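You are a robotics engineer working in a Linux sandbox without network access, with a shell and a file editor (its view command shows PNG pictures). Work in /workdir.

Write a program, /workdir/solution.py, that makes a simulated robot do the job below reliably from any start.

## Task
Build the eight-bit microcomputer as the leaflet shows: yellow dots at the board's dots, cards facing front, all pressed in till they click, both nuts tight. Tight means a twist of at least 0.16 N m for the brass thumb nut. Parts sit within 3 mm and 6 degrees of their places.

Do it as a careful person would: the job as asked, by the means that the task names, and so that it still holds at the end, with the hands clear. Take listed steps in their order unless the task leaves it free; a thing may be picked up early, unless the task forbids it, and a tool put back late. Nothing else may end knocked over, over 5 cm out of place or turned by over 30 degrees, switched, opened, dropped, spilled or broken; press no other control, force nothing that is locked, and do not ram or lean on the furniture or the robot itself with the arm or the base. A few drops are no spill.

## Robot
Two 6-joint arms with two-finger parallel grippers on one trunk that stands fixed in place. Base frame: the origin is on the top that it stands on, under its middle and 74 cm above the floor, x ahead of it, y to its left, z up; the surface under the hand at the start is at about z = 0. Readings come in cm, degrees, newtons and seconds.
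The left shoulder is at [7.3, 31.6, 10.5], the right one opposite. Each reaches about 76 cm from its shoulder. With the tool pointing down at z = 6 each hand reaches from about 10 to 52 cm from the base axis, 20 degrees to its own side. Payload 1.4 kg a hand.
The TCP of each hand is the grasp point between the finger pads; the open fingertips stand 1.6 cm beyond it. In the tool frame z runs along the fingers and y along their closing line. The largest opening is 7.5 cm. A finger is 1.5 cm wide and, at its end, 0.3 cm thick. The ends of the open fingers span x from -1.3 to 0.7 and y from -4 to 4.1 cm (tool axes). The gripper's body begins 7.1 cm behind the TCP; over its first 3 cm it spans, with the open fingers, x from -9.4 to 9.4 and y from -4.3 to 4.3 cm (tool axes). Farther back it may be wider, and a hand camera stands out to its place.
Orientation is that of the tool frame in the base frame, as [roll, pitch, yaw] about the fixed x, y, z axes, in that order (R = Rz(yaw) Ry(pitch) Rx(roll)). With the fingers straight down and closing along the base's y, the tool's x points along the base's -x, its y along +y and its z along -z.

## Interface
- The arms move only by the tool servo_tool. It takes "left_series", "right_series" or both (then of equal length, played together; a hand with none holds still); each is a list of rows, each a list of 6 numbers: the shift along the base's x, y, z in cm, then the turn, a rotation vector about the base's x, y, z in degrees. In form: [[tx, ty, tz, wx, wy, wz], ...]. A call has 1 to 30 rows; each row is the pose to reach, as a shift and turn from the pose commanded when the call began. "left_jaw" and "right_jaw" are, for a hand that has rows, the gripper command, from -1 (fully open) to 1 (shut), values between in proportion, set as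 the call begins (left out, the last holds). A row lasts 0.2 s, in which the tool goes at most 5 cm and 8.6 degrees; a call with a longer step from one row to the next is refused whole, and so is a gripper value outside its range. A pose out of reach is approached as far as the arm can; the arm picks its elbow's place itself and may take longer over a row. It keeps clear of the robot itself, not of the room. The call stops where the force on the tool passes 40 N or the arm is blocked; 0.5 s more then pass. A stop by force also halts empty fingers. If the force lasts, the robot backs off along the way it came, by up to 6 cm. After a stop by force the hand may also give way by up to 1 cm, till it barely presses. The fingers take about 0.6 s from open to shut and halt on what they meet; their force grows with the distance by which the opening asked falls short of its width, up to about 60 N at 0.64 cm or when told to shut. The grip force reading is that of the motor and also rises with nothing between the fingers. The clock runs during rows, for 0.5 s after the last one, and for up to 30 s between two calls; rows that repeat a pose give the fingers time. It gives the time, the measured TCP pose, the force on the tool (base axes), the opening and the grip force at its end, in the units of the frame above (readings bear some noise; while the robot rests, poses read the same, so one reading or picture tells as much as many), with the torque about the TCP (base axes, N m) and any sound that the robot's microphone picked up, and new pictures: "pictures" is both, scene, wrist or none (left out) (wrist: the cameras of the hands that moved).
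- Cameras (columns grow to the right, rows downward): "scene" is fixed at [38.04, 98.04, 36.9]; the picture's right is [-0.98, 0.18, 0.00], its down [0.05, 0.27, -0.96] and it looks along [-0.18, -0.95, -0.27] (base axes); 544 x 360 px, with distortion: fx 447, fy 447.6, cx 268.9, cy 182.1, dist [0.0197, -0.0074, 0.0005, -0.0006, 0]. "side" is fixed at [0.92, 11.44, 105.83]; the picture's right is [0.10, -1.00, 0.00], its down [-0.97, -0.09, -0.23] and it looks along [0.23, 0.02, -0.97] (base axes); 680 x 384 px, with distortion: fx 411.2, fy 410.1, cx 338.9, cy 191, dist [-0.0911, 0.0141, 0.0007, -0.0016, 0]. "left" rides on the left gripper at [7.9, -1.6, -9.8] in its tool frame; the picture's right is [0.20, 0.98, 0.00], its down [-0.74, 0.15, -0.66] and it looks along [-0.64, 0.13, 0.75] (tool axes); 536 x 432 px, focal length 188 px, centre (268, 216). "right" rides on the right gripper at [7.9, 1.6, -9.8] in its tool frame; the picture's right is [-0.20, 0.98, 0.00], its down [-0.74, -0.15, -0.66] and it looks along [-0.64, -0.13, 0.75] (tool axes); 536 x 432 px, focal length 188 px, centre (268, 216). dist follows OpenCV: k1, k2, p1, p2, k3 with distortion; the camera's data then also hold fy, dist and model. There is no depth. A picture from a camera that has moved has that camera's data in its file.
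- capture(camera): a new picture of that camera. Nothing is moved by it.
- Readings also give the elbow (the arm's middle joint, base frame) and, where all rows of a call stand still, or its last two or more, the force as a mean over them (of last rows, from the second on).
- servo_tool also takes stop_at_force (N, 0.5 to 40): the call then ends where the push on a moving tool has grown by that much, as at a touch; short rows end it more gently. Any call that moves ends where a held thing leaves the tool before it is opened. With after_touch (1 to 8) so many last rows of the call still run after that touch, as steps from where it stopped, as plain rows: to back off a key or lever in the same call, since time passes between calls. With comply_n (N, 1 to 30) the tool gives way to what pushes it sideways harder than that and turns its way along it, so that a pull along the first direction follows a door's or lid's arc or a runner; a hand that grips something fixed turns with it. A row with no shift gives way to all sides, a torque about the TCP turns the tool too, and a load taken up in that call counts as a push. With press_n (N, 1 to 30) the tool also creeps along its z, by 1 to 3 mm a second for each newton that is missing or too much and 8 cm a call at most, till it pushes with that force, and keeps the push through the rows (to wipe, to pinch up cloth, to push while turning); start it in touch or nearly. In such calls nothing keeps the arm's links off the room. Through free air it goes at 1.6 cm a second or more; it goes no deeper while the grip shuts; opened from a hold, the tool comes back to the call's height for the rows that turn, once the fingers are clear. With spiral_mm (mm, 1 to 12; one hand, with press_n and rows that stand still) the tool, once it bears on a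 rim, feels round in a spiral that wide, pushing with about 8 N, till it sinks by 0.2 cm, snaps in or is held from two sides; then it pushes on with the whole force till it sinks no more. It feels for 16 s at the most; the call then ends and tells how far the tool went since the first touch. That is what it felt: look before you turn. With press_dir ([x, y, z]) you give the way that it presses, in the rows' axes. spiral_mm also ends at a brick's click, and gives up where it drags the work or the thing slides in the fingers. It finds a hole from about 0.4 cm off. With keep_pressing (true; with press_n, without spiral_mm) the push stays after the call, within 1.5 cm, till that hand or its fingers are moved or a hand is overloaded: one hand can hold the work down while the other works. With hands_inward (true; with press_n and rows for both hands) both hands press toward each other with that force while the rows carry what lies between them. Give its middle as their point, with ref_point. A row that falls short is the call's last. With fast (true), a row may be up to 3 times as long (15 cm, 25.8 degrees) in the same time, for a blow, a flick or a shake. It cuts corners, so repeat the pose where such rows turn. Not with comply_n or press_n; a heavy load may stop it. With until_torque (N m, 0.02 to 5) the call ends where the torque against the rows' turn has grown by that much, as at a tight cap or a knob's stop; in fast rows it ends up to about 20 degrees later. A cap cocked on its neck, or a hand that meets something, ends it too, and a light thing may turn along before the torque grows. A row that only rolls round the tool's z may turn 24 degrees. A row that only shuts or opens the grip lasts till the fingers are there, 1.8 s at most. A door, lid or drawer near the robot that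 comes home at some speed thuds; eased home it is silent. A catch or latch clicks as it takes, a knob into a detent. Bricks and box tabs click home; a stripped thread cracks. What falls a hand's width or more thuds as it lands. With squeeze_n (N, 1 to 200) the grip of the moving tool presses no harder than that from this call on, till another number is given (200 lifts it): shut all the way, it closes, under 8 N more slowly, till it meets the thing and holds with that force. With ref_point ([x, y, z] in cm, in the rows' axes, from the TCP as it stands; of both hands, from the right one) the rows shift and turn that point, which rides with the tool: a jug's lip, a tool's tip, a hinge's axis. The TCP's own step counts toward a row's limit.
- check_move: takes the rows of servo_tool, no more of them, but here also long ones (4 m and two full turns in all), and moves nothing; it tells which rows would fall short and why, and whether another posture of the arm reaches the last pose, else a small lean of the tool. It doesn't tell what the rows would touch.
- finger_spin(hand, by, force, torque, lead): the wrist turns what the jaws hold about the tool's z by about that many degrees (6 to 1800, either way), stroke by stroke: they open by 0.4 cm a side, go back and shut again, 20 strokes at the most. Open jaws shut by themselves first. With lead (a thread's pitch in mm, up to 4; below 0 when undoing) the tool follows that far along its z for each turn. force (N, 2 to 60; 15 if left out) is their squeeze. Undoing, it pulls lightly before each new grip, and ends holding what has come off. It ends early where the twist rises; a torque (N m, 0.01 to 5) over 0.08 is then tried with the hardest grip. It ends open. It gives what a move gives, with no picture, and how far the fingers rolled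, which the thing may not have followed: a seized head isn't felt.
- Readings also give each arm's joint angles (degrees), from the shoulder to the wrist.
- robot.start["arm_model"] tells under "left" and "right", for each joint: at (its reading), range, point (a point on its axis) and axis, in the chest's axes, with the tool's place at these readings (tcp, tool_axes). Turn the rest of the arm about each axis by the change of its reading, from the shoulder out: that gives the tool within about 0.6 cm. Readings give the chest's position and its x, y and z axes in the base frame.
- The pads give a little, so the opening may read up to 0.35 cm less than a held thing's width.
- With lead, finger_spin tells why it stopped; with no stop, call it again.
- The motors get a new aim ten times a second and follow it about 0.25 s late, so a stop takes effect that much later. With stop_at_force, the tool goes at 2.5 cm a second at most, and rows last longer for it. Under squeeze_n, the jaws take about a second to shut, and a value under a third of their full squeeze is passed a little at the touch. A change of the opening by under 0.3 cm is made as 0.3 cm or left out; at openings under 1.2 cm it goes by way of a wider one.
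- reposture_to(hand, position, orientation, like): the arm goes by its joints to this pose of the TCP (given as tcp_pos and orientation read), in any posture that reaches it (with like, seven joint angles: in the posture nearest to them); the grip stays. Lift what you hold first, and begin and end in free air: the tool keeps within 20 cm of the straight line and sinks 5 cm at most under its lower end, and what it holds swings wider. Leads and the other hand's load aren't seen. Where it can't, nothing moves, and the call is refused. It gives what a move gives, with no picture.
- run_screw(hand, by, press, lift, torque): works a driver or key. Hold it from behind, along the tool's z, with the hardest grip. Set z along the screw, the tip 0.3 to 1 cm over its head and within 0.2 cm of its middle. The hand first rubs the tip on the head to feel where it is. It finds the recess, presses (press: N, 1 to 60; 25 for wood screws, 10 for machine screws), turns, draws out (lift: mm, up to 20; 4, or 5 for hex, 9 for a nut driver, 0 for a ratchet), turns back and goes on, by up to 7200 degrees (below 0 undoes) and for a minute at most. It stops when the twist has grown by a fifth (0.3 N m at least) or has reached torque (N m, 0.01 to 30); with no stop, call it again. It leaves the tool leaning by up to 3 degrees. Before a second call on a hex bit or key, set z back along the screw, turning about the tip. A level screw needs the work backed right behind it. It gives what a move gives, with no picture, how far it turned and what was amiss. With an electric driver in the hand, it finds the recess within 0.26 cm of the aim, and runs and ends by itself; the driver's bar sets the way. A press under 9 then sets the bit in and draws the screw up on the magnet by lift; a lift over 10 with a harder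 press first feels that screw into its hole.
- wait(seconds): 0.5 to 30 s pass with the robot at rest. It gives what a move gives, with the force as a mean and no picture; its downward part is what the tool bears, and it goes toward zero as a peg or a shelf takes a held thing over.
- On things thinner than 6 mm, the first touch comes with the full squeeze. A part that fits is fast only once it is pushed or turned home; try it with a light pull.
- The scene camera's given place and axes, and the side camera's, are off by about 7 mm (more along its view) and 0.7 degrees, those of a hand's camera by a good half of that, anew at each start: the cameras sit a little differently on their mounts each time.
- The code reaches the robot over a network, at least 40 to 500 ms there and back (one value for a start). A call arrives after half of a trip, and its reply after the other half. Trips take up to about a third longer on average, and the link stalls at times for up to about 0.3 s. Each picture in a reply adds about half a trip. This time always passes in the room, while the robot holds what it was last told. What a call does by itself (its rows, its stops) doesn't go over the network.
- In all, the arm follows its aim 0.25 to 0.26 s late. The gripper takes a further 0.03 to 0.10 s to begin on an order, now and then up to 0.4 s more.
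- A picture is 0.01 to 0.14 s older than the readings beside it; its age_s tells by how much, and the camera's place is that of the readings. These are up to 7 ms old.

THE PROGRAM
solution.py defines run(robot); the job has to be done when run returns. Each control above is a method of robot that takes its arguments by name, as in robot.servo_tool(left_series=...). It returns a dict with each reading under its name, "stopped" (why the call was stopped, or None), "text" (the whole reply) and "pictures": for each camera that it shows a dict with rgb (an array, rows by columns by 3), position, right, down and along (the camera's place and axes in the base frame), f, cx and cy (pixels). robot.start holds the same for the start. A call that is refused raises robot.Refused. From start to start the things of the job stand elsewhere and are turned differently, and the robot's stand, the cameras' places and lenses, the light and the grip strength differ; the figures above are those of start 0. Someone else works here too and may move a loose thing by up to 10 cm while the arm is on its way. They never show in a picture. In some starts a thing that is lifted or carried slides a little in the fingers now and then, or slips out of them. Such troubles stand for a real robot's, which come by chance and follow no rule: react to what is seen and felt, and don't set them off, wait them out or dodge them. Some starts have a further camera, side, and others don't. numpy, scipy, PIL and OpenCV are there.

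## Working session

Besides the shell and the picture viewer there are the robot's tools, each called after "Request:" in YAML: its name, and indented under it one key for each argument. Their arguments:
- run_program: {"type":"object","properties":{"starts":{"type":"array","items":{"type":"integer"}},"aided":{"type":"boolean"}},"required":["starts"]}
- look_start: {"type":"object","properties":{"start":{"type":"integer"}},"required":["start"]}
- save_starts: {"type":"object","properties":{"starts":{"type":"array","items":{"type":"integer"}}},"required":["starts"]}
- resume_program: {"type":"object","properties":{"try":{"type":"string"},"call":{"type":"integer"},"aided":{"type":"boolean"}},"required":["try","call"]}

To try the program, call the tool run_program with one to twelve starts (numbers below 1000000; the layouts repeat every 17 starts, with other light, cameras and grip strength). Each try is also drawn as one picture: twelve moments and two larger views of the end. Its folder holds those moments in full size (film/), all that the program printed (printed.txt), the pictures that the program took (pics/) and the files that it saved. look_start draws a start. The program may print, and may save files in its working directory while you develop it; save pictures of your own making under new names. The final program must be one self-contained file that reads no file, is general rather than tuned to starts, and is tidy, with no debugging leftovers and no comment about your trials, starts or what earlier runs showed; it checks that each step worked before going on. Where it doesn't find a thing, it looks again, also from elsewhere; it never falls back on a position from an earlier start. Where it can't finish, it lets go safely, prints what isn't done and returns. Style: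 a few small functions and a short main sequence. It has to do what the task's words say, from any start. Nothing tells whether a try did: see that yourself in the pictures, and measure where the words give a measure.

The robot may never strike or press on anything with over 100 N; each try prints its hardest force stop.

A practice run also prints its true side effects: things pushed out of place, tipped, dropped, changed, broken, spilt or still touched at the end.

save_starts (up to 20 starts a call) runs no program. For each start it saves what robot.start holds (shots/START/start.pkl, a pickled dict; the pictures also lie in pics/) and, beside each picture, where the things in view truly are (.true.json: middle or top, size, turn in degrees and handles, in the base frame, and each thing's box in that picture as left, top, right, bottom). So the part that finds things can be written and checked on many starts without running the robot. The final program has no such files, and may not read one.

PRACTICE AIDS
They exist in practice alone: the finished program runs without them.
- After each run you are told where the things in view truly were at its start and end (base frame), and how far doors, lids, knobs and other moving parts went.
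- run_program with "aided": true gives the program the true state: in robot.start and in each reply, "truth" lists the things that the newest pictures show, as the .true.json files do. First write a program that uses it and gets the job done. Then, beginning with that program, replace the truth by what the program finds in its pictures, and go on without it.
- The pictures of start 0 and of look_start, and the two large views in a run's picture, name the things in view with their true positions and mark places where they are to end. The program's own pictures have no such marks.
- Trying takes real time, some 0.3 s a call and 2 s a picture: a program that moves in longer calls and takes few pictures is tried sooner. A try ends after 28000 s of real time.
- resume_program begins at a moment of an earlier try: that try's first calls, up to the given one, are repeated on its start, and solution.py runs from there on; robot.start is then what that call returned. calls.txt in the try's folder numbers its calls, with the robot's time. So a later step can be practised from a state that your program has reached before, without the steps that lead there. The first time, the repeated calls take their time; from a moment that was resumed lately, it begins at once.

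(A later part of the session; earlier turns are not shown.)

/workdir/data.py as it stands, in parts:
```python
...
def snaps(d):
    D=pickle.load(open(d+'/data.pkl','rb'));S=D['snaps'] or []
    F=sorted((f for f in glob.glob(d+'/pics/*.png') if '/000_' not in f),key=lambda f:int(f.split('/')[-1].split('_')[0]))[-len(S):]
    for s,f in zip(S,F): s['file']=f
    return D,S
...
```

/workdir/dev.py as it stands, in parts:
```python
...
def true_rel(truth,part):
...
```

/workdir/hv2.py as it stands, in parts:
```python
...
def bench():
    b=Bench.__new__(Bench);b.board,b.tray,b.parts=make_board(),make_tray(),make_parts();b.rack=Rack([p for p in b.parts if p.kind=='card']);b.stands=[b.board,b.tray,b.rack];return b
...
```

```bash
cd /workdir && python show.py 029_start97 z=1.2 624 641 907 938; python - <<'EOF'
from hv2 import *
from dev import true_rel
b=bench();D,S=snaps('runs/029_start97')
for s in S:
    if 600<s['n']<700: print(s['n'],true_rel(s['truth'],b.parts[8]).round(2))
EOF
sed -n '/\[692\]/,/\[701\]/p' runs/029_start97/log.txt | cut -c1-150; sed -n '/\[936\]/,/\[938\] SETB/p' runs/029_start97/log.txt | cut -c1-150
```

```text
603 [ 0.18 -0.    0.9   0.    0.  ]
606 [0.09 0.01 0.5  0.   1.  ]
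617 [-0.03 -0.06  0.3   0.    2.  ]
620 [-0.03 -0.06  0.3   0.    2.  ]
624 [-0.03 -0.06  0.3   0.    2.  ]
641 [-0.15 -0.14 -0.1   0.    4.  ]
646 [-0.15 -0.14 -0.1   0.    4.  ]
648 [-0.15 -0.14 -0.1   0.    4.  ]
659 [-0.15 -0.14 -0.1   0.    4.  ]
670 [-0.17 -0.24 -0.1   0.    5.  ]
681 [-0.15 -0.14  0.    0.    3.  ]
690 [-0.07 -0.26  0.    0.    5.  ]
695 [-0.07 -0.26  0.    0.    5.  ]
697 [-0.07 -0.26  0.    0.    5.  ]
[692]  plan yellow card left tilt 20 [-43.52  23.66  84.12  53.19  95.99  33.56] None 1.1s
[695]     see board  w 0.27 q 0.48 3 [ 0.12  0.1  -0.09 -0.03 -0.   -0.27]
[695]  grip
[697]     see board  w 0.23 q 0.48  [-0.15  0.38  0.06  0.13  0.04  0.54]
[700]   !! None ['heard: snap']
[707]    settle 10 [ 0.19 -0.37  0.55] [-0.45 -0.93  0.03] bias [-0.28  2.51  2.31  3.    0.8  -0.86]
[708]     see board  w 0.23 q 0.46  [ 0.   -0.32 -0.21 -0.64  0.2  -0.25]
[718]    settle 10 [ 0.47 -0.24  0.72] [-0.8  -1.39  0.36] bias [-0.27  3.    3.    3.    1.3  -0.9 ]
[719]     see board  w 0.21 q 0.46  [-0.05 -0.19 -0.01 -0.28  0.08 -0.  ]
[729]    settle 10 [ 0.56 -0.22  0.71] [-1.12 -1.67  0.24] bias [-0.17  3.    3.    3.    1.19 -0.9 ]
[730]     see board  w 0.21 q 0.47  [-0.02  0.15 -0.04  0.21 -0.01  0.03]
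[732]    grip 0.0 42.6
[732] SETBACK the fingers missed the yellow card
[732]  recover
[742]   confirm board ['0.39/0.51', '0.39/0.51', '0.39/0.51', '0.39/0.51', '0.11/0.09'] [ 37.86  -5.68   0.03   0.36   0.47 -79.85]
[742]     see board  w 0.45 q 0.51 1 [ 0.04 -0.02 -0.   -0.02 -0.04  0.01]
[742] FIT yellow card real 1293 cpu 103
[742] FIT blue card real 1293 cpu 103
[746]  plan blue card left tilt 15 [ -4.55  37.38  64.86  71.83 102.16  71.95] None 5.3s
[750]     see rack  w 0.32 q 0.46 3 [-0.3  -0.49 -0.44  0.3  -0.44 -0.61]
[750]  grip
[752]     see rack  w 0.33 q 0.48  [-0.21  0.28  0.17 -0.01  0.01  0.26]
[756]    settle 4 [-0.02  0.02 -0.01] [ 0.11  0.19 -0.01] bias [-0.15 -0.27  0.43  0.17  0.07 -0.06]
[757]     see rack  w 0.30 q 0.47  [ 0.02  0.11 -0.02  0.04  0.05  0.12]
[759]    grip 0.69 56.0
[760]  insert
[763]     see board  w 0.28 q 0.46 3 [ 0.3  -0.29  0.08 -0.98 -0.23  0.23]
[763]     held w 0.28 q 0.46 moved 0.00 rel [-0.16  0.13  3.15 -0.28] true [0.   0.08 3.2  0.   1.  ]
[763]  gauge
[766]     see board  w 0.27 q 0.45  [ 0.02  0.27  0.07  0.12 -0.34  0.16]
[766]     held w 0.27 q 0.45 moved 0.00 rel [ 1.17 -0.1   1.99 -0.1 ] true [ 1.28 -0.16  2.1   0.    0.  ]
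[768]    settle 2 [ 0.01 -0.04  0.07] [ 0.04  0.07 -0.03] bias [-0.22 -0.12  0.06  0.21  0.1  -0.21]
[769]     see board  w 0.25 q 0.44  [-0.06  0.05  0.    0.06  0.13  0.06]
[769]     held w 0.25 q 0.44 moved 0.00 rel [ 1.3  -0.04  1.46 -0.03] true [ 1.4  -0.08  1.5   0.    0.  ]
[771]    push 10 [-0.4  0.2  7.4] [-0.13 -0.03 -0.11]
[772]     see board  w 0.22 q 0.49  [ 0.03 -0.12 -0.12 -0.19  0.18 -0.1 ]
[772]     held w 0.22 q 0.49 moved 0.00 rel [ 1.18 -0.09  0.64 -0.04] true [ 1.18 -0.14  0.7   0.    0.  ]
[772]   landed [1.2 0.  0.8] miss [-0.02 -0.09 -0.16]
[772]   height 0.16
[776]     see board  w 0.29 q 0.49  [-0.01  0.09  0.18  0.09 -0.22  0.1 ]
[776]     held w 0.29 q 0.49 moved 0.00 rel [ 0.06  0.21  1.66 -0.28] true [0.24 0.24 1.6  0.   0.  ]
[778]    settle 2 [ 0.    0.01 -0.13] [-0.07 -0.04  0.13] bias [-0.28 -0.6   1.18 -0.5  -0.05 -0.11]
[779]     see board  w 0.26 q 0.51  [ 0.    0.07 -0.03  0.1   0.08  0.02]
[779]     held w 0.26 q 0.51 moved 0.00 rel [-0.02 -0.06  0.99 -0.13] true [ 0.18 -0.05  0.9   0.    0.  ]
[781]    push 10 [-0.1 -0.3  7.4] [-0.11 -0.04 -0.3 ]
[782]     see board  w 0.24 q 0.52  [ 0.05 -0.13 -0.16 -0.21  0.19 -0.11]
[782]     held w 0.24 q 0.52 moved 0.00 rel [-0.06 -0.01  0.62 -0.15] true [ 0.08 -0.03  0.5   0.    1.  ]
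[782]   landed [0.  0.  0.8] miss [-0.06 -0.01 -0.18]
[783]    push 10 [ 2.1 -1.  10.8] [-0.06 -0.07 -0.02]
[784]    push 13 [ 0.3 -1.  12.2] [-0.    0.03 -0.04]
[785]    push 16 [ 2.  -1.3 16.9] [-0.04  0.03 -0.03]
[786]    push 19 [ 2.3 -0.9 19.5] [-0.08  0.   -0.13]
[787]   !! None ['heard: snap']
[787]    push 22 [ 1.3 -1.2 20.9] [-0.   -0.01 -0.5 ]
[791] FIT white card real 1366 cpu 107
[793]  plan white card left tilt 10 [-7.83 27.57 81.15 66.26 97.51 69.19] None 0.4s
[796]     see rack  w 0.39 q 0.50 3 [-0.01  0.01  0.06  0.57  0.16 -0.49]
[796]  grip
[798]     see rack  w 0.32 q 0.39  [ 0.24 -0.03  0.05 -0.16  0.01 -0.22]
[799]    settle 1 [-0.08 -0.01 -0.1 ] [-0.12 -0.18  0.29] bias [-0.28 -0.6   1.18 -0.5  -0.05 -0.11]
[800]     see rack  w 0.33 q 0.44  [-0.1   0.15 -0.12 -0.54 -0.24 -0.02]
[802]    settle 2 [0.01 0.09 0.07] [ 0.17 -0.01  0.06] bias [-0.11 -0.2   0.26  0.28 -0.08 -0.07]
[803]     see rack  w 0.30 q 0.40  [-0.03  0.    0.01  0.39  0.05  0.19]
[805]    grip 0.69 56.3
[806]  insert
[809]     see board  w 0.26 q 0.43 3 [ 0.04 -0.22  0.08  0.19 -0.2  -0.09]
[809]     held w 0.26 q 0.43 moved 0.00 rel [0.24 0.2  3.23 0.08] true [0.33 0.18 3.3  0.   1.  ]
[809]  gauge
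[812]     see board  w 0.23 q 0.41  [-0.01  0.23 -0.01  0.05 -0.14  0.2 ]
[812]     held w 0.23 q 0.41 moved 0.00 rel [ 1.26 -0.11  1.87 -0.14] true [ 1.39 -0.13  1.9   0.    1.  ]
[813]    settle 1 [ 0.1  -0.03 -0.  ] [0.01 0.16 0.19] bias [-0.11 -0.2   0.26  0.28 -0.08 -0.07]
[814]     see board  w 0.21 q 0.41  [-0.01  0.06  0.02 -0.02  0.02  0.04]
[814]     held w 0.21 q 0.41 moved 0.00 rel [ 1.26  0.04  1.37 -0.23] true [ 1.41 -0.03  1.4   0.    0.  ]
[816]    push 10 [ 1.5 -1.2  8.3] [-0.12 -0.04 -0.11]
[817]     see board  w 0.20 q 0.42  [ 0.05 -0.14 -0.13 -0.26  0.18 -0.11]
[817]     held w 0.20 q 0.42 moved 0.00 rel [ 1.13  0.    0.65 -0.33] true [1.21 0.   0.7  0.   0.  ]
[817]   landed [1.2 0.  0.8] miss [-0.07  0.   -0.15]
[817]   height 0.15
[821]     see board  w 0.19 q 0.43  [ 0.02  0.05  0.15  0.11 -0.21  0.04]
[821]     held w 0.19 q 0.43 moved 0.00 rel [ 0.29  0.31  1.76 -0.26] true [0.47 0.35 1.7  0.   0.  ]
[824]    settle 3 [-0.05  0.02  0.04] [-0.02  0.17 -0.1 ] bias [-0.14 -0.51  0.85 -0.16 -0.05 -0.2 ]
[825]     see board  w 0.19 q 0.42  [-0.06  0.1  -0.05  0.08  0.19  0.15]
[825]     held w 0.19 q 0.42 moved 0.00 rel [ 0.01 -0.13  1.18 -0.04] true [ 0.27 -0.12  1.1   0.    0.  ]
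[829]    settle 4 [-0.01 -0.03 -0.03] [0.18 0.07 0.03] bias [-0.21 -0.44  0.69 -0.09 -0.02 -0.09]
[830]     see board  w 0.19 q 0.42  [ 0.   -0.02  0.05 -0.04 -0.06 -0.09]
[830]     held w 0.19 q 0.42 moved 0.00 rel [ 0.04 -0.01  1.03  0.03] true [ 0.29 -0.02  1.    0.    1.  ]
[832]    push 10 [ 1.6 -2.5  8.4] [-0.11 -0.06 -0.21]
[833]     see board  w 0.19 q 0.42  [ 0.08 -0.12 -0.12 -0.23  0.08 -0.1 ]
[833]     held w 0.19 q 0.42 moved 0.00 rel [-0.04 -0.    0.63  0.06] true [ 0.19 -0.    0.6   0.    0.  ]
[833]   landed [0.  0.  0.8] miss [-0.04 -0.   -0.17]
[834]    push 10 [-0.2  0.4  8.4] [-0.04 -0.04 -0.01]
[835]    push 13 [ 2.3 -2.  13.9] [ 0.    0.02 -0.03]
[836]    push 16 [ 2.3 -1.4 16.9] [-0.03  0.02 -0.08]
[837]    push 19 [ 1.1  0.5 16.5] [-0.01  0.08 -0.09]
[838]   !! None ['heard: snap']
[838]    push 22 [-0.7 -0.1 19.1] [-0.03 -0.03 -0.51]
[842] FIT black card real 1450 cpu 111
[844]  plan black card left tilt 5 [-15.64  12.39 102.49  61.25  92.41  62.15] None 0.4s
[847]     see rack  w 0.45 q 0.49 3 [ 0.22  0.03  0.04  0.12 -0.34 -0.03]
[847]  grip
[849]     see rack  w 0.45 q 0.50  [ 0.27 -0.06 -0.04 -0.05 -0.14 -0.22]
[850]    settle 1 [ 0.01  0.07 -0.08] [0.25 0.14 0.2 ] bias [-0.21 -0.44  0.69 -0.09 -0.02 -0.09]
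[851]     see rack  w 0.35 q 0.47  [-0.2   0.21  0.04  0.21  0.1   0.33]
[852]    settle 1 [ 0.01 -0.06 -0.07] [-0.04  0.03  0.12] bias [-0.21 -0.44  0.69 -0.09 -0.02 -0.09]
[853]     see rack  w 0.35 q 0.48  [0.01 0.   0.06 0.05 0.17 0.04]
[855]    grip 0.7 55.6
[856]  insert
[859]     see board  w 0.20 q 0.37 3 [ 0.06 -0.15  0.07  0.37 -0.24 -0.09]
[859]     held w 0.20 q 0.37 moved 0.00 rel [0.36 0.08 3.33 0.2 ] true [0.52 0.09 3.5  0.   1.  ]
[859]  gauge
[862]     see board  w 0.16 q 0.36  [-0.11  0.22 -0.02  0.06 -0.01  0.3 ]
[862]     held w 0.16 q 0.36 moved 0.00 rel [ 1.09 -0.11  2.19  0.09] true [ 1.31 -0.06  2.3   0.    1.  ]
[863]    settle 1 [-0.01 -0.08  0.07] [0.09 0.02 0.18] bias [-0.21 -0.44  0.69 -0.09 -0.02 -0.09]
[864]     see board  w 0.18 q 0.34  [ 0.03 -0.03 -0.   -0.1   0.01 -0.06]
[864]     held w 0.18 q 0.34 moved 0.00 rel [ 1.25 -0.01  1.46 -0.13] true [1.42 0.02 1.6  0.   1.  ]
[866]    push 10 [-0.1 -0.7  5.9] [-0.09 -0.03 -0.12]
[867]     see board  w 0.16 q 0.36  [ 0.08 -0.11 -0.12 -0.15  0.07 -0.11]
[867]     held w 0.16 q 0.36 moved 0.00 rel [ 1.11 -0.06  0.59 -0.12] true [ 1.31 -0.06  0.8   0.    0.  ]
[867]   landed [1.2 0.  0.8] miss [-0.09 -0.06 -0.21]
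[867]   height 0.21
[871]     see board  w 0.17 q 0.36  [-0.03  0.05  0.15  0.08 -0.07  0.03]
[871]     held w 0.17 q 0.36 moved 0.00 rel [ 0.32  0.15  1.67 -0.34] true [0.64 0.17 1.6  0.   0.  ]
[872]    settle 1 [ 0.04  0.02 -0.01] [0.2  0.1  0.15] bias [-0.21 -0.44  0.69 -0.09 -0.02 -0.09]
[873]     see board  w 0.16 q 0.37  [0.04 0.06 0.01 0.05 0.01 0.03]
[873]     held w 0.16 q 0.37 moved 0.00 rel [-0.06 -0.01  1.08 -0.2 ] true [0.31 0.03 1.   0.   1.  ]
[875]    push 10 [ 2.4 -3.  10.6] [-0.06 -0.   -0.12]
[876]     see board  w 0.15 q 0.36  [ 0.03 -0.08 -0.13 -0.17  0.08 -0.08]
[876]     held w 0.15 q 0.36 moved 0.00 rel [-0.09 -0.    0.65 -0.21] true [ 0.19 -0.05  0.6   0.    0.  ]
[876]   landed [0.  0.  0.8] miss [-0.09 -0.   -0.15]
[877]    push 10 [-0.2 -0.7  8.3] [-0.02 -0.01 -0.01]
[878]    push 13 [-0.2  0.2 11.4] [-0.03 -0.01 -0.04]
[879]    push 16 [ 1.4 -2.3 15.1] [-0.01  0.02 -0.09]
[880]    push 19 [ 0.5 -1.8 17.5] [-0.01  0.04 -0.1 ]
[881]    push 22 [ 0.1  1.3 20. ] [-0.05 -0.04 -0.04]
[882]   !! None ['heard: snap']
[885] FIT bar real 1509 cpu 114
[888]    hindrance right [82.14 49.32 58.15 53.19 85.95 -8.2 ] inf right hand would fall short: row 6, 7, 8, 9, 10, 11 (row 6: the arm would meet the 
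[889]    hindrance right [81.81 43.43 69.59 42.68 85.03 -8.18] inf right hand would fall short: row 6, 7, 8, 9, 10, 11 (row 6: the arm would meet the 
[890]    hindrance right [81.46 38.64 79.27 32.83 84.08 -8.08] inf right hand would fall short: row 6, 7, 8, 9, 10, 11 (row 6: the arm would meet the 
[890] SETBACK no arm can bring the bar to its place
[890]  recover
[893]  locate
[893]   by_seat False [-26.48 -18.44  -8.32   0.77   0.9  -99.79]
[896]   confirm bar ['0.24/0.38', '0.31/0.77', '0.19/0.30', '0.17/0.26', '0.05/0.17'] [  16.41   20.18    0.89    5.59    0.78 -178.17]
[896] FIT bar real 1522 cpu 116
[899]    hindrance right [ 78.88  50.88  54.73  60.27  85.7  -12.52] inf right hand would fall short: row 7, 8, 9, 10, 11 (row 7: the arm would meet t
[901]  plan bar left tilt 15 [-37.48 -36.89 155.87  51.14 100.2   51.38] None 5.9s
[905]     see bar  w 0.16 q 0.35 [ 0.02  0.01  0.   -0.05]
[905]  grip
[907]     see bar  w 0.15 q 0.26 [-0.18  0.05 -0.    0.18]
[915]    settle 8 [ 0.03 -0.29  0.46] [ 0.18 -0.5  -0.2 ] bias [-0.15  1.03  3.   -3.   -2.71  1.11]
[916]   !! stopped in row 6 (left hand): the force on the tool passed its limit at 44 N (the readings are from after the stop); the commanded pose is 
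[916] SETBACK the left arm was stopped in row 6 (left hand): the force on the tool passed its limit at 44 N (the readings are from after the stop); th
[916]  recover
[920]  locate
[920]   by_seat False [-23.66 -16.03  -8.28   0.8    0.9  -98.73]
[923]   confirm bar ['0.35/0.80', '0.35/0.80', '0.18/0.31', '0.05/0.13', '0.10/0.09'] [  16.44   20.14    0.85    4.68    0.56 -178.08]
[923] FIT bar real 1551 cpu 118
[926]    hindrance right [ 78.84  50.78  54.91  60.2   85.66 -12.67] inf right hand would fall short: row 7, 8, 9, 10, 11 (row 7: the arm would meet t
[927]    hindrance left [-37.56 -36.78 155.83  51.03 100.16  51.17] 12 left hand would fall short: row 10 (row 10: the arm would meet the robot's body
[928]    hindrance right [ 78.36  44.5   66.65  49.86  84.33 -12.77] 24 right hand would fall short: row 9, 10 (row 9: the arm would meet the other ar
[929]    hindrance left [-31.54 -40.46 157.49  51.35 105.24  56.52] inf left hand would fall short: row 6, 7, 10 (row 6: the arm would meet the robot'
[930]    hindrance right [ 77.86  39.35  76.5   40.3   82.95 -12.76] 12 right hand would fall short: row 10 (row 10: the arm would meet the robot's bo
[931]    hindrance left [-24.63 -43.15 158.93  52.19 110.89  62.77] inf left hand would fall short: row 6, 7, 8, 9, 10, 11 (row 6: the arm would meet 
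[932]  plan bar left tilt 15 [-37.56 -36.78 155.83  51.03 100.16  51.17] None 7.4s
[936]     see bar  w 0.16 q 0.32 [ 0.02 -0.04  0.   -0.08]
[936]  grip
[938]     see bar NOT w 0.13 q 0.23 [0. 0. 0. 0.]
[938] SETBACK the bar is not where it should be
[938]  recover
[942]  locate
[942]   by_seat False [-23.74 -16.17  -8.28   0.79   0.9  -98.82]
[944]   confirm bar ['0.09/0.22', '0.24/0.41', '0.09/0.23', '0.32/0.77', '0.32/0.77'] [  16.44   20.14    0.89    5.3     0.55 -178.07]
[944] FIT bar real 1574 cpu 120
[947]    hindrance right [ 78.84  50.77  54.93  60.19  85.66 -12.66] inf right hand would fall short: row 7, 8, 9, 10, 11 (row 7: the arm would meet t
[948]    hindrance right [ 78.36  44.49  66.67  49.86  84.34 -12.76] 24 right hand would fall short: row 9, 10 (row 9: the arm would meet the other ar
[949]    hindrance left [-37.57 -36.78 155.83  51.03 100.16  51.17] 12 left hand would fall short: row 10 (row 10: the arm would meet the robot's body
[950]    hindrance right [ 77.86  39.35  76.51  40.29  82.96 -12.75] 12 right hand would fall short: row 10 (row 10: the arm would meet the robot's bo
[951]    hindrance left [-24.64 -43.14 158.93  52.19 110.89  62.77] inf left hand would fall short: row 6, 7, 8, 9, 10, 11 (row 6: the arm would meet 
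[952]    hindrance left [-31.55 -40.45 157.49  51.35 105.24  56.52] inf left hand would fall short: row 6, 7, 10 (row 6: the arm would meet the robot'
[953]    hindrance right [ 77.32  35.    85.21  31.08  81.53 -12.63] 12 right hand would fall short: row 10 (row 10: the arm would meet the robot's bo
[954]  plan bar left tilt 15 [-37.57 -36.78 155.83  51.03 100.16  51.17] None 7.4s
[958]     see bar  w 0.16 q 0.35 [ 0.02 -0.04  0.   -0.18]
[958]  grip
[960]     see bar NOT w 0.13 q 0.26 [ 0.  0. -0. -0.]
[960] SETBACK the bar is not where it should be
[960]  recover
[964]  locate
[964]   by_seat False [-23.73 -16.17  -8.28   0.79   0.91 -98.92]
[966]   confirm bar ['0.10/0.21', '0.10/0.21', '0.36/0.75', '0.09/0.13', '0.11/0.09'] [  16.41   20.18    0.89    4.83    0.57 -178.1 ]
[966] FIT bar real 1596 cpu 123
[969]    hindrance right [ 78.88  50.88  54.74  60.27  85.67 -12.62] inf right hand would fall short: row 7, 8, 9, 10, 11 (row 7: the arm would meet t
[970]    hindrance right [ 78.4   44.58  66.52  49.91  84.35 -12.71] 24 right hand would fall short: row 9, 10 (row 9: the arm would meet the other ar
[971]    hindrance right [ 77.9   39.42  76.39  40.34  82.98 -12.71] 12 right hand would fall short: row 10 (row 10: the arm would meet the robot's bo
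[972]    hindrance left [-24.51 -43.24 158.96  52.31 110.92  62.92] inf left hand would fall short: row 6, 7, 8, 9, 10, 11 (row 6: the arm would meet 
[973]    hindrance left [-37.5  -36.9  155.88  51.12 100.18  51.26] 12 left hand would fall short: row 10 (row 10: the arm would meet the robot's body
[974]    hindrance right [ 77.36  35.07  85.1   31.11  81.56 -12.59] 12 right hand would fall short: row 10 (row 10: the arm would meet the robot's bo
[975]    hindrance left [-31.45 -40.57 157.53  51.46 105.26  56.63] inf left hand would fall short: row 6, 7, 10 (row 6: the arm would meet the robot'
[976]  plan bar right tilt 25 [ 77.9   39.42  76.39  40.34  82.98 -12.71] None 7.4s
[981]     see bar  w 0.18 q 0.41 [-0.24 -0.92 -0.   -0.12]
[981]  grip
[983]     see bar  w 0.15 q 0.36 [-0.32  0.03  0.   -0.77]
[985]    settle 2 [-0.14  0.   -0.16] [-0.15 -0.09  0.03] bias [-0.06 -0.05  0.3   0.16  0.01 -0.13]
[986]   height 0.40
[992]    settle 6 [ 0.03 -0.04 -0.13] [-0.05  0.1   0.03] bias [-0.09  0.3   0.56 -0.11 -0.21 -0.11]
[993]     see bar  w 0.17 q 0.37 [ 0.38 -0.5  -0.    1.33]
[996]    settle 3 [ 0.08  0.03 -0.13] [-0.29  0.03  0.14] bias [-0.15  0.21  0.36  0.09 -0.28 -0.14]
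[997]     see bar NOT w 0.13 q 0.35 [ 0. -0.  0.  0.]
[997] SETBACK the bar is not where it should be
[997]  recover
[1002]  locate
[1002]   by_seat False [-24.4  -15.99  -7.88   0.76   0.93 -98.31]
[1008]   confirm bar ['0.35/0.84', '0.09/0.14', '0.18/0.31', '0.35/0.84', '0.08/0.07'] [  16.46   20.24    0.9     3.41    0.48 -177.19]
[1008] FIT bar real 1644 cpu 125
[1011]    hindrance right [ 78.8   51.15  54.24  60.56  85.42 -13.61] inf right hand would fall short: row 7, 9, 10 (row 7: the arm would meet the oth
[1012]    hindrance right [ 78.29  44.83  66.07  50.2   84.   -13.71] 12 right hand would fall short: row 9 (row 9: the arm would meet the other arm; 
[1013]    hindrance left [-24.33 -43.55 159.07  52.2  110.77  62.11] inf left hand would fall short: row 6, 7, 8, 9, 10, 11 (row 6: the arm would meet
[1014]    hindrance left [-37.25 -37.02 155.93  51.04 100.06  50.56] inf left hand would fall short: row 6, 7, 9, 10, 11 (row 6: the arm would meet th
[1016]  plan bar right tilt 25 [ 77.75  39.67  75.96  40.63  82.53 -13.71] None 6.4s
[1021]     see bar  w 0.17 q 0.40 [-0.22 -0.89 -0.   -0.2 ]
[1021]  grip
[1023]     see bar  w 0.16 q 0.41 [-0.32  0.11  0.   -0.38]
[1026]    settle 3 [-0.15 -0.07 -0.22] [-0.49  0.33 -0.29] bias [ 0.39  0.81  0.99 -0.33 -0.97  0.04]
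[1027]   height 0.34
[1029]    settle 2 [-0.03  0.03 -0.08] [-0.14 -0.07 -0.2 ] bias [ 0.34  0.43  1.43 -0.43 -0.56  0.38]
[1030]     see bar NOT w 0.14 q 0.21 [ 0.  0.  0. -0.]
[1030] SETBACK the bar is not where it should be
[1030]  recover
[1034]  locate
[1034]   by_seat False [-23.89 -15.64  -7.93   0.77   0.93 -98.39]
[1040]   confirm bar ['0.15/0.14', '0.09/0.16', '0.10/0.22', '0.08/0.15', '0.11/0.17'] [  9.36  19.91  -0.04  -0.26   0.02 -96.7 ]
[1042]   confirm bar ['0.26/0.52', '0.07/0.03', '0.32/0.53', '0.05/0.04', '0.05/0.04'] [  15.43   20.09    1.65   -7.38    1.27 -176.72]
[1044]   confirm bar ['0.39/0.74', '0.11/0.10', '0.39/0.74', '0.09/0.07', '0.14/0.15'] [  16.23   20.14    0.83    6.42    0.72 -176.74]
[1044] FIT bar real 1689 cpu 129
[1047]    hindrance right [ 79.03  50.7   55.06  60.21  85.38 -13.74] inf right hand would fall short: row 7, 9, 10 (row 7: the arm would meet the oth
[1048]    hindrance left [-38.25 -37.55 156.15  51.08  99.82  49.18] inf left hand would fall short: row 6, 7, 8, 9, 10, 11 (row 6: the arm would meet
[1049]    hindrance right [ 78.52  44.46  66.71  49.94  83.96 -13.84] 24 right hand would fall short: row 9, 10 (row 9: the arm would meet the other a
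[1050]    hindrance left [-32.29 -41.49 157.88  51.39 104.83  54.44] inf left hand would fall short: row 6, 7, 8, 9, 10, 11 (row 6: the arm would meet
[1052]  plan bar right tilt 25 [ 77.97  39.34  76.5   40.43  82.47 -13.84] None 6.6s
[1057]     see bar  w 0.18 q 0.42 [-0.3  -1.02 -0.   -0.58]
[1057]  grip
[1059]     see bar  w 0.15 q 0.42 [-0.31  0.1   0.   -0.62]
[1062]    settle 3 [-0.07 -0.04 -0.22] [-0.24  0.31 -0.15] bias [ 0.04  0.34  0.75 -0.31 -0.37 -0.14]
[1063]   height 0.38
[1069]    settle 6 [ 0.05 -0.02 -0.1 ] [-0.08 -0.09 -0.06] bias [-0.2   0.15  0.5  -0.07 -0.27 -0.19]
[1070]     see bar  w 0.17 q 0.37 [ 0.28 -0.53 -0.    1.71]
[1072]    settle 2 [ 0.   -0.09 -0.06] [ 0.09 -0.06  0.3 ] bias [-0.06 -0.05  0.72 -0.26 -0.2   0.19]
[1073]     see bar NOT w 0.14 q 0.35 [ 0.  0.  0. -0.]
[1073] SETBACK the bar is not where it should be
[1073]  withdraw
[1080] END real 1729 cpu 132
[936]     see bar  w 0.16 q 0.32 [ 0.02 -0.04  0.   -0.08]
[936]  grip
[938]     see bar NOT w 0.13 q 0.23 [0. 0. 0. 0.]
[938] SETBACK the bar is not where it should be
```

View /tmp/m.png

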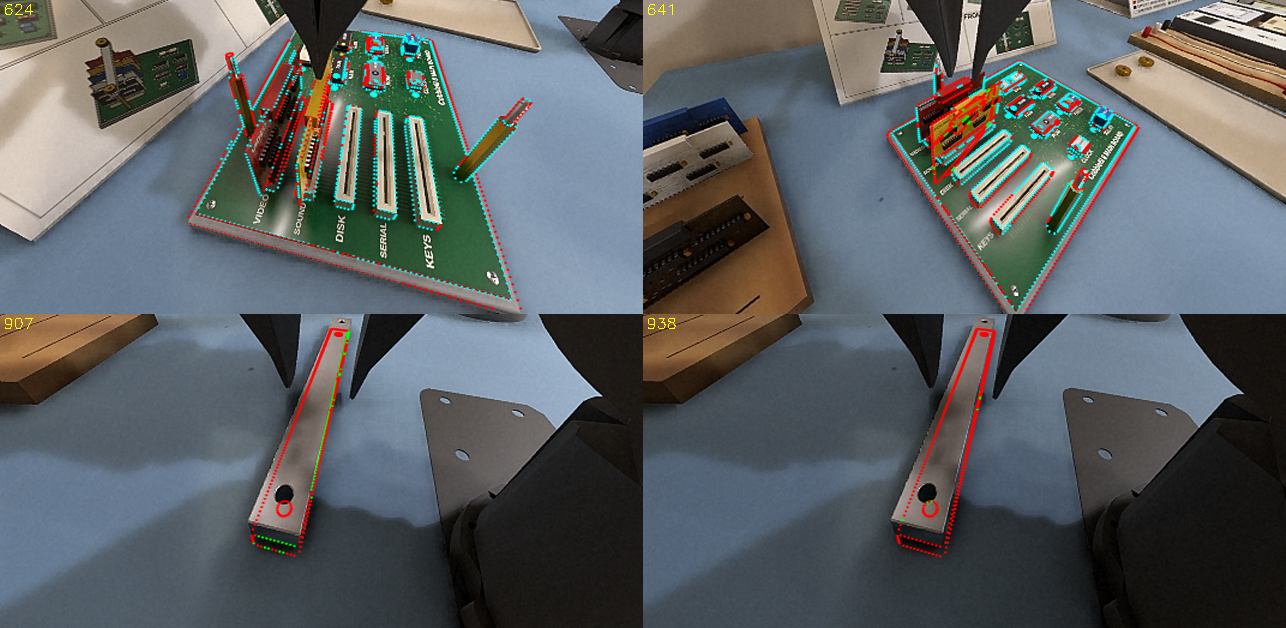

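```bash
cd /workdir && wc -l src/*.py && cat build.sh && cat edit.py && cat solution.py
```

```text
resume: call number = prefix calls + own calls (see calls.txt; _n is one more than own calls). Board moved 6.5cm was NOT flagged as side effect. After force stop cmd = measured pose.
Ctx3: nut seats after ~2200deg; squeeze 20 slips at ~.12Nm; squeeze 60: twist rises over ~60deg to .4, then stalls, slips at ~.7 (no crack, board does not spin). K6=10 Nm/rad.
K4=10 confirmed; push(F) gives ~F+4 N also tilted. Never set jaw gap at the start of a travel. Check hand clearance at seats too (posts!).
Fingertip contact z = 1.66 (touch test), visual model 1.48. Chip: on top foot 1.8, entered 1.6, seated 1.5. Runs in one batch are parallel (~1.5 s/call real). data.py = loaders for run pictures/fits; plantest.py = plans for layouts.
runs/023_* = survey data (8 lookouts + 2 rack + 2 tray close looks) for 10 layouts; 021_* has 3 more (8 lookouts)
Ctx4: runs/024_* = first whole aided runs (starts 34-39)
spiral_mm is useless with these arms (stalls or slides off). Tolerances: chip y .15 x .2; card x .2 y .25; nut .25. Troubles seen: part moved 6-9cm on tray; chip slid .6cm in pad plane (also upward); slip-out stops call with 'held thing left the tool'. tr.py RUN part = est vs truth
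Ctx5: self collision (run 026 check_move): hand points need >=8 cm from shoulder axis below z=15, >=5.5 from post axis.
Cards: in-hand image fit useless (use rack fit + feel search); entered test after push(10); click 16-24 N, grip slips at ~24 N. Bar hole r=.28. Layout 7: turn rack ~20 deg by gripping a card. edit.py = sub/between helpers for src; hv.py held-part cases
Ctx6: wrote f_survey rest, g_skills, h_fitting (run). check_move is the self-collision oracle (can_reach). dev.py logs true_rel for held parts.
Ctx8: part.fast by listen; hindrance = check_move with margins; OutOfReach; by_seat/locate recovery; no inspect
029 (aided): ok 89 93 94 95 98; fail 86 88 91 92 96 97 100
   97 src/a_geo.py
  175 src/b_vision.py
  141 src/c_kit.py
  235 src/d_arm.py
  181 src/e_bench.py
  226 src/f_survey.py
  202 src/g_skills.py
  264 src/h_fitting.py
 1521 total
#!/bin/sh
cd /workdir; cat src/*.py > prog.py
def sub(f,a,b,n=1):
    f='/workdir/src/'+f;s=open(f).read();assert a in s,(f,a);open(f,'w').write(s.replace(a,b,n))
def between(f,a,b,new):
    f='/workdir/src/'+f;s=open(f).read();i=s.index(a);j=s.index(b,i) if b else len(s);open(f,'w').write(s[:i]+new+s[j:])
import sys; sys.path.insert(0,'/workdir')
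from dev import *
def run(robot):
  try: prog.run(robot)
  except Exception: say(traceback.format_exc());print('crash')
  finally: finish()
```

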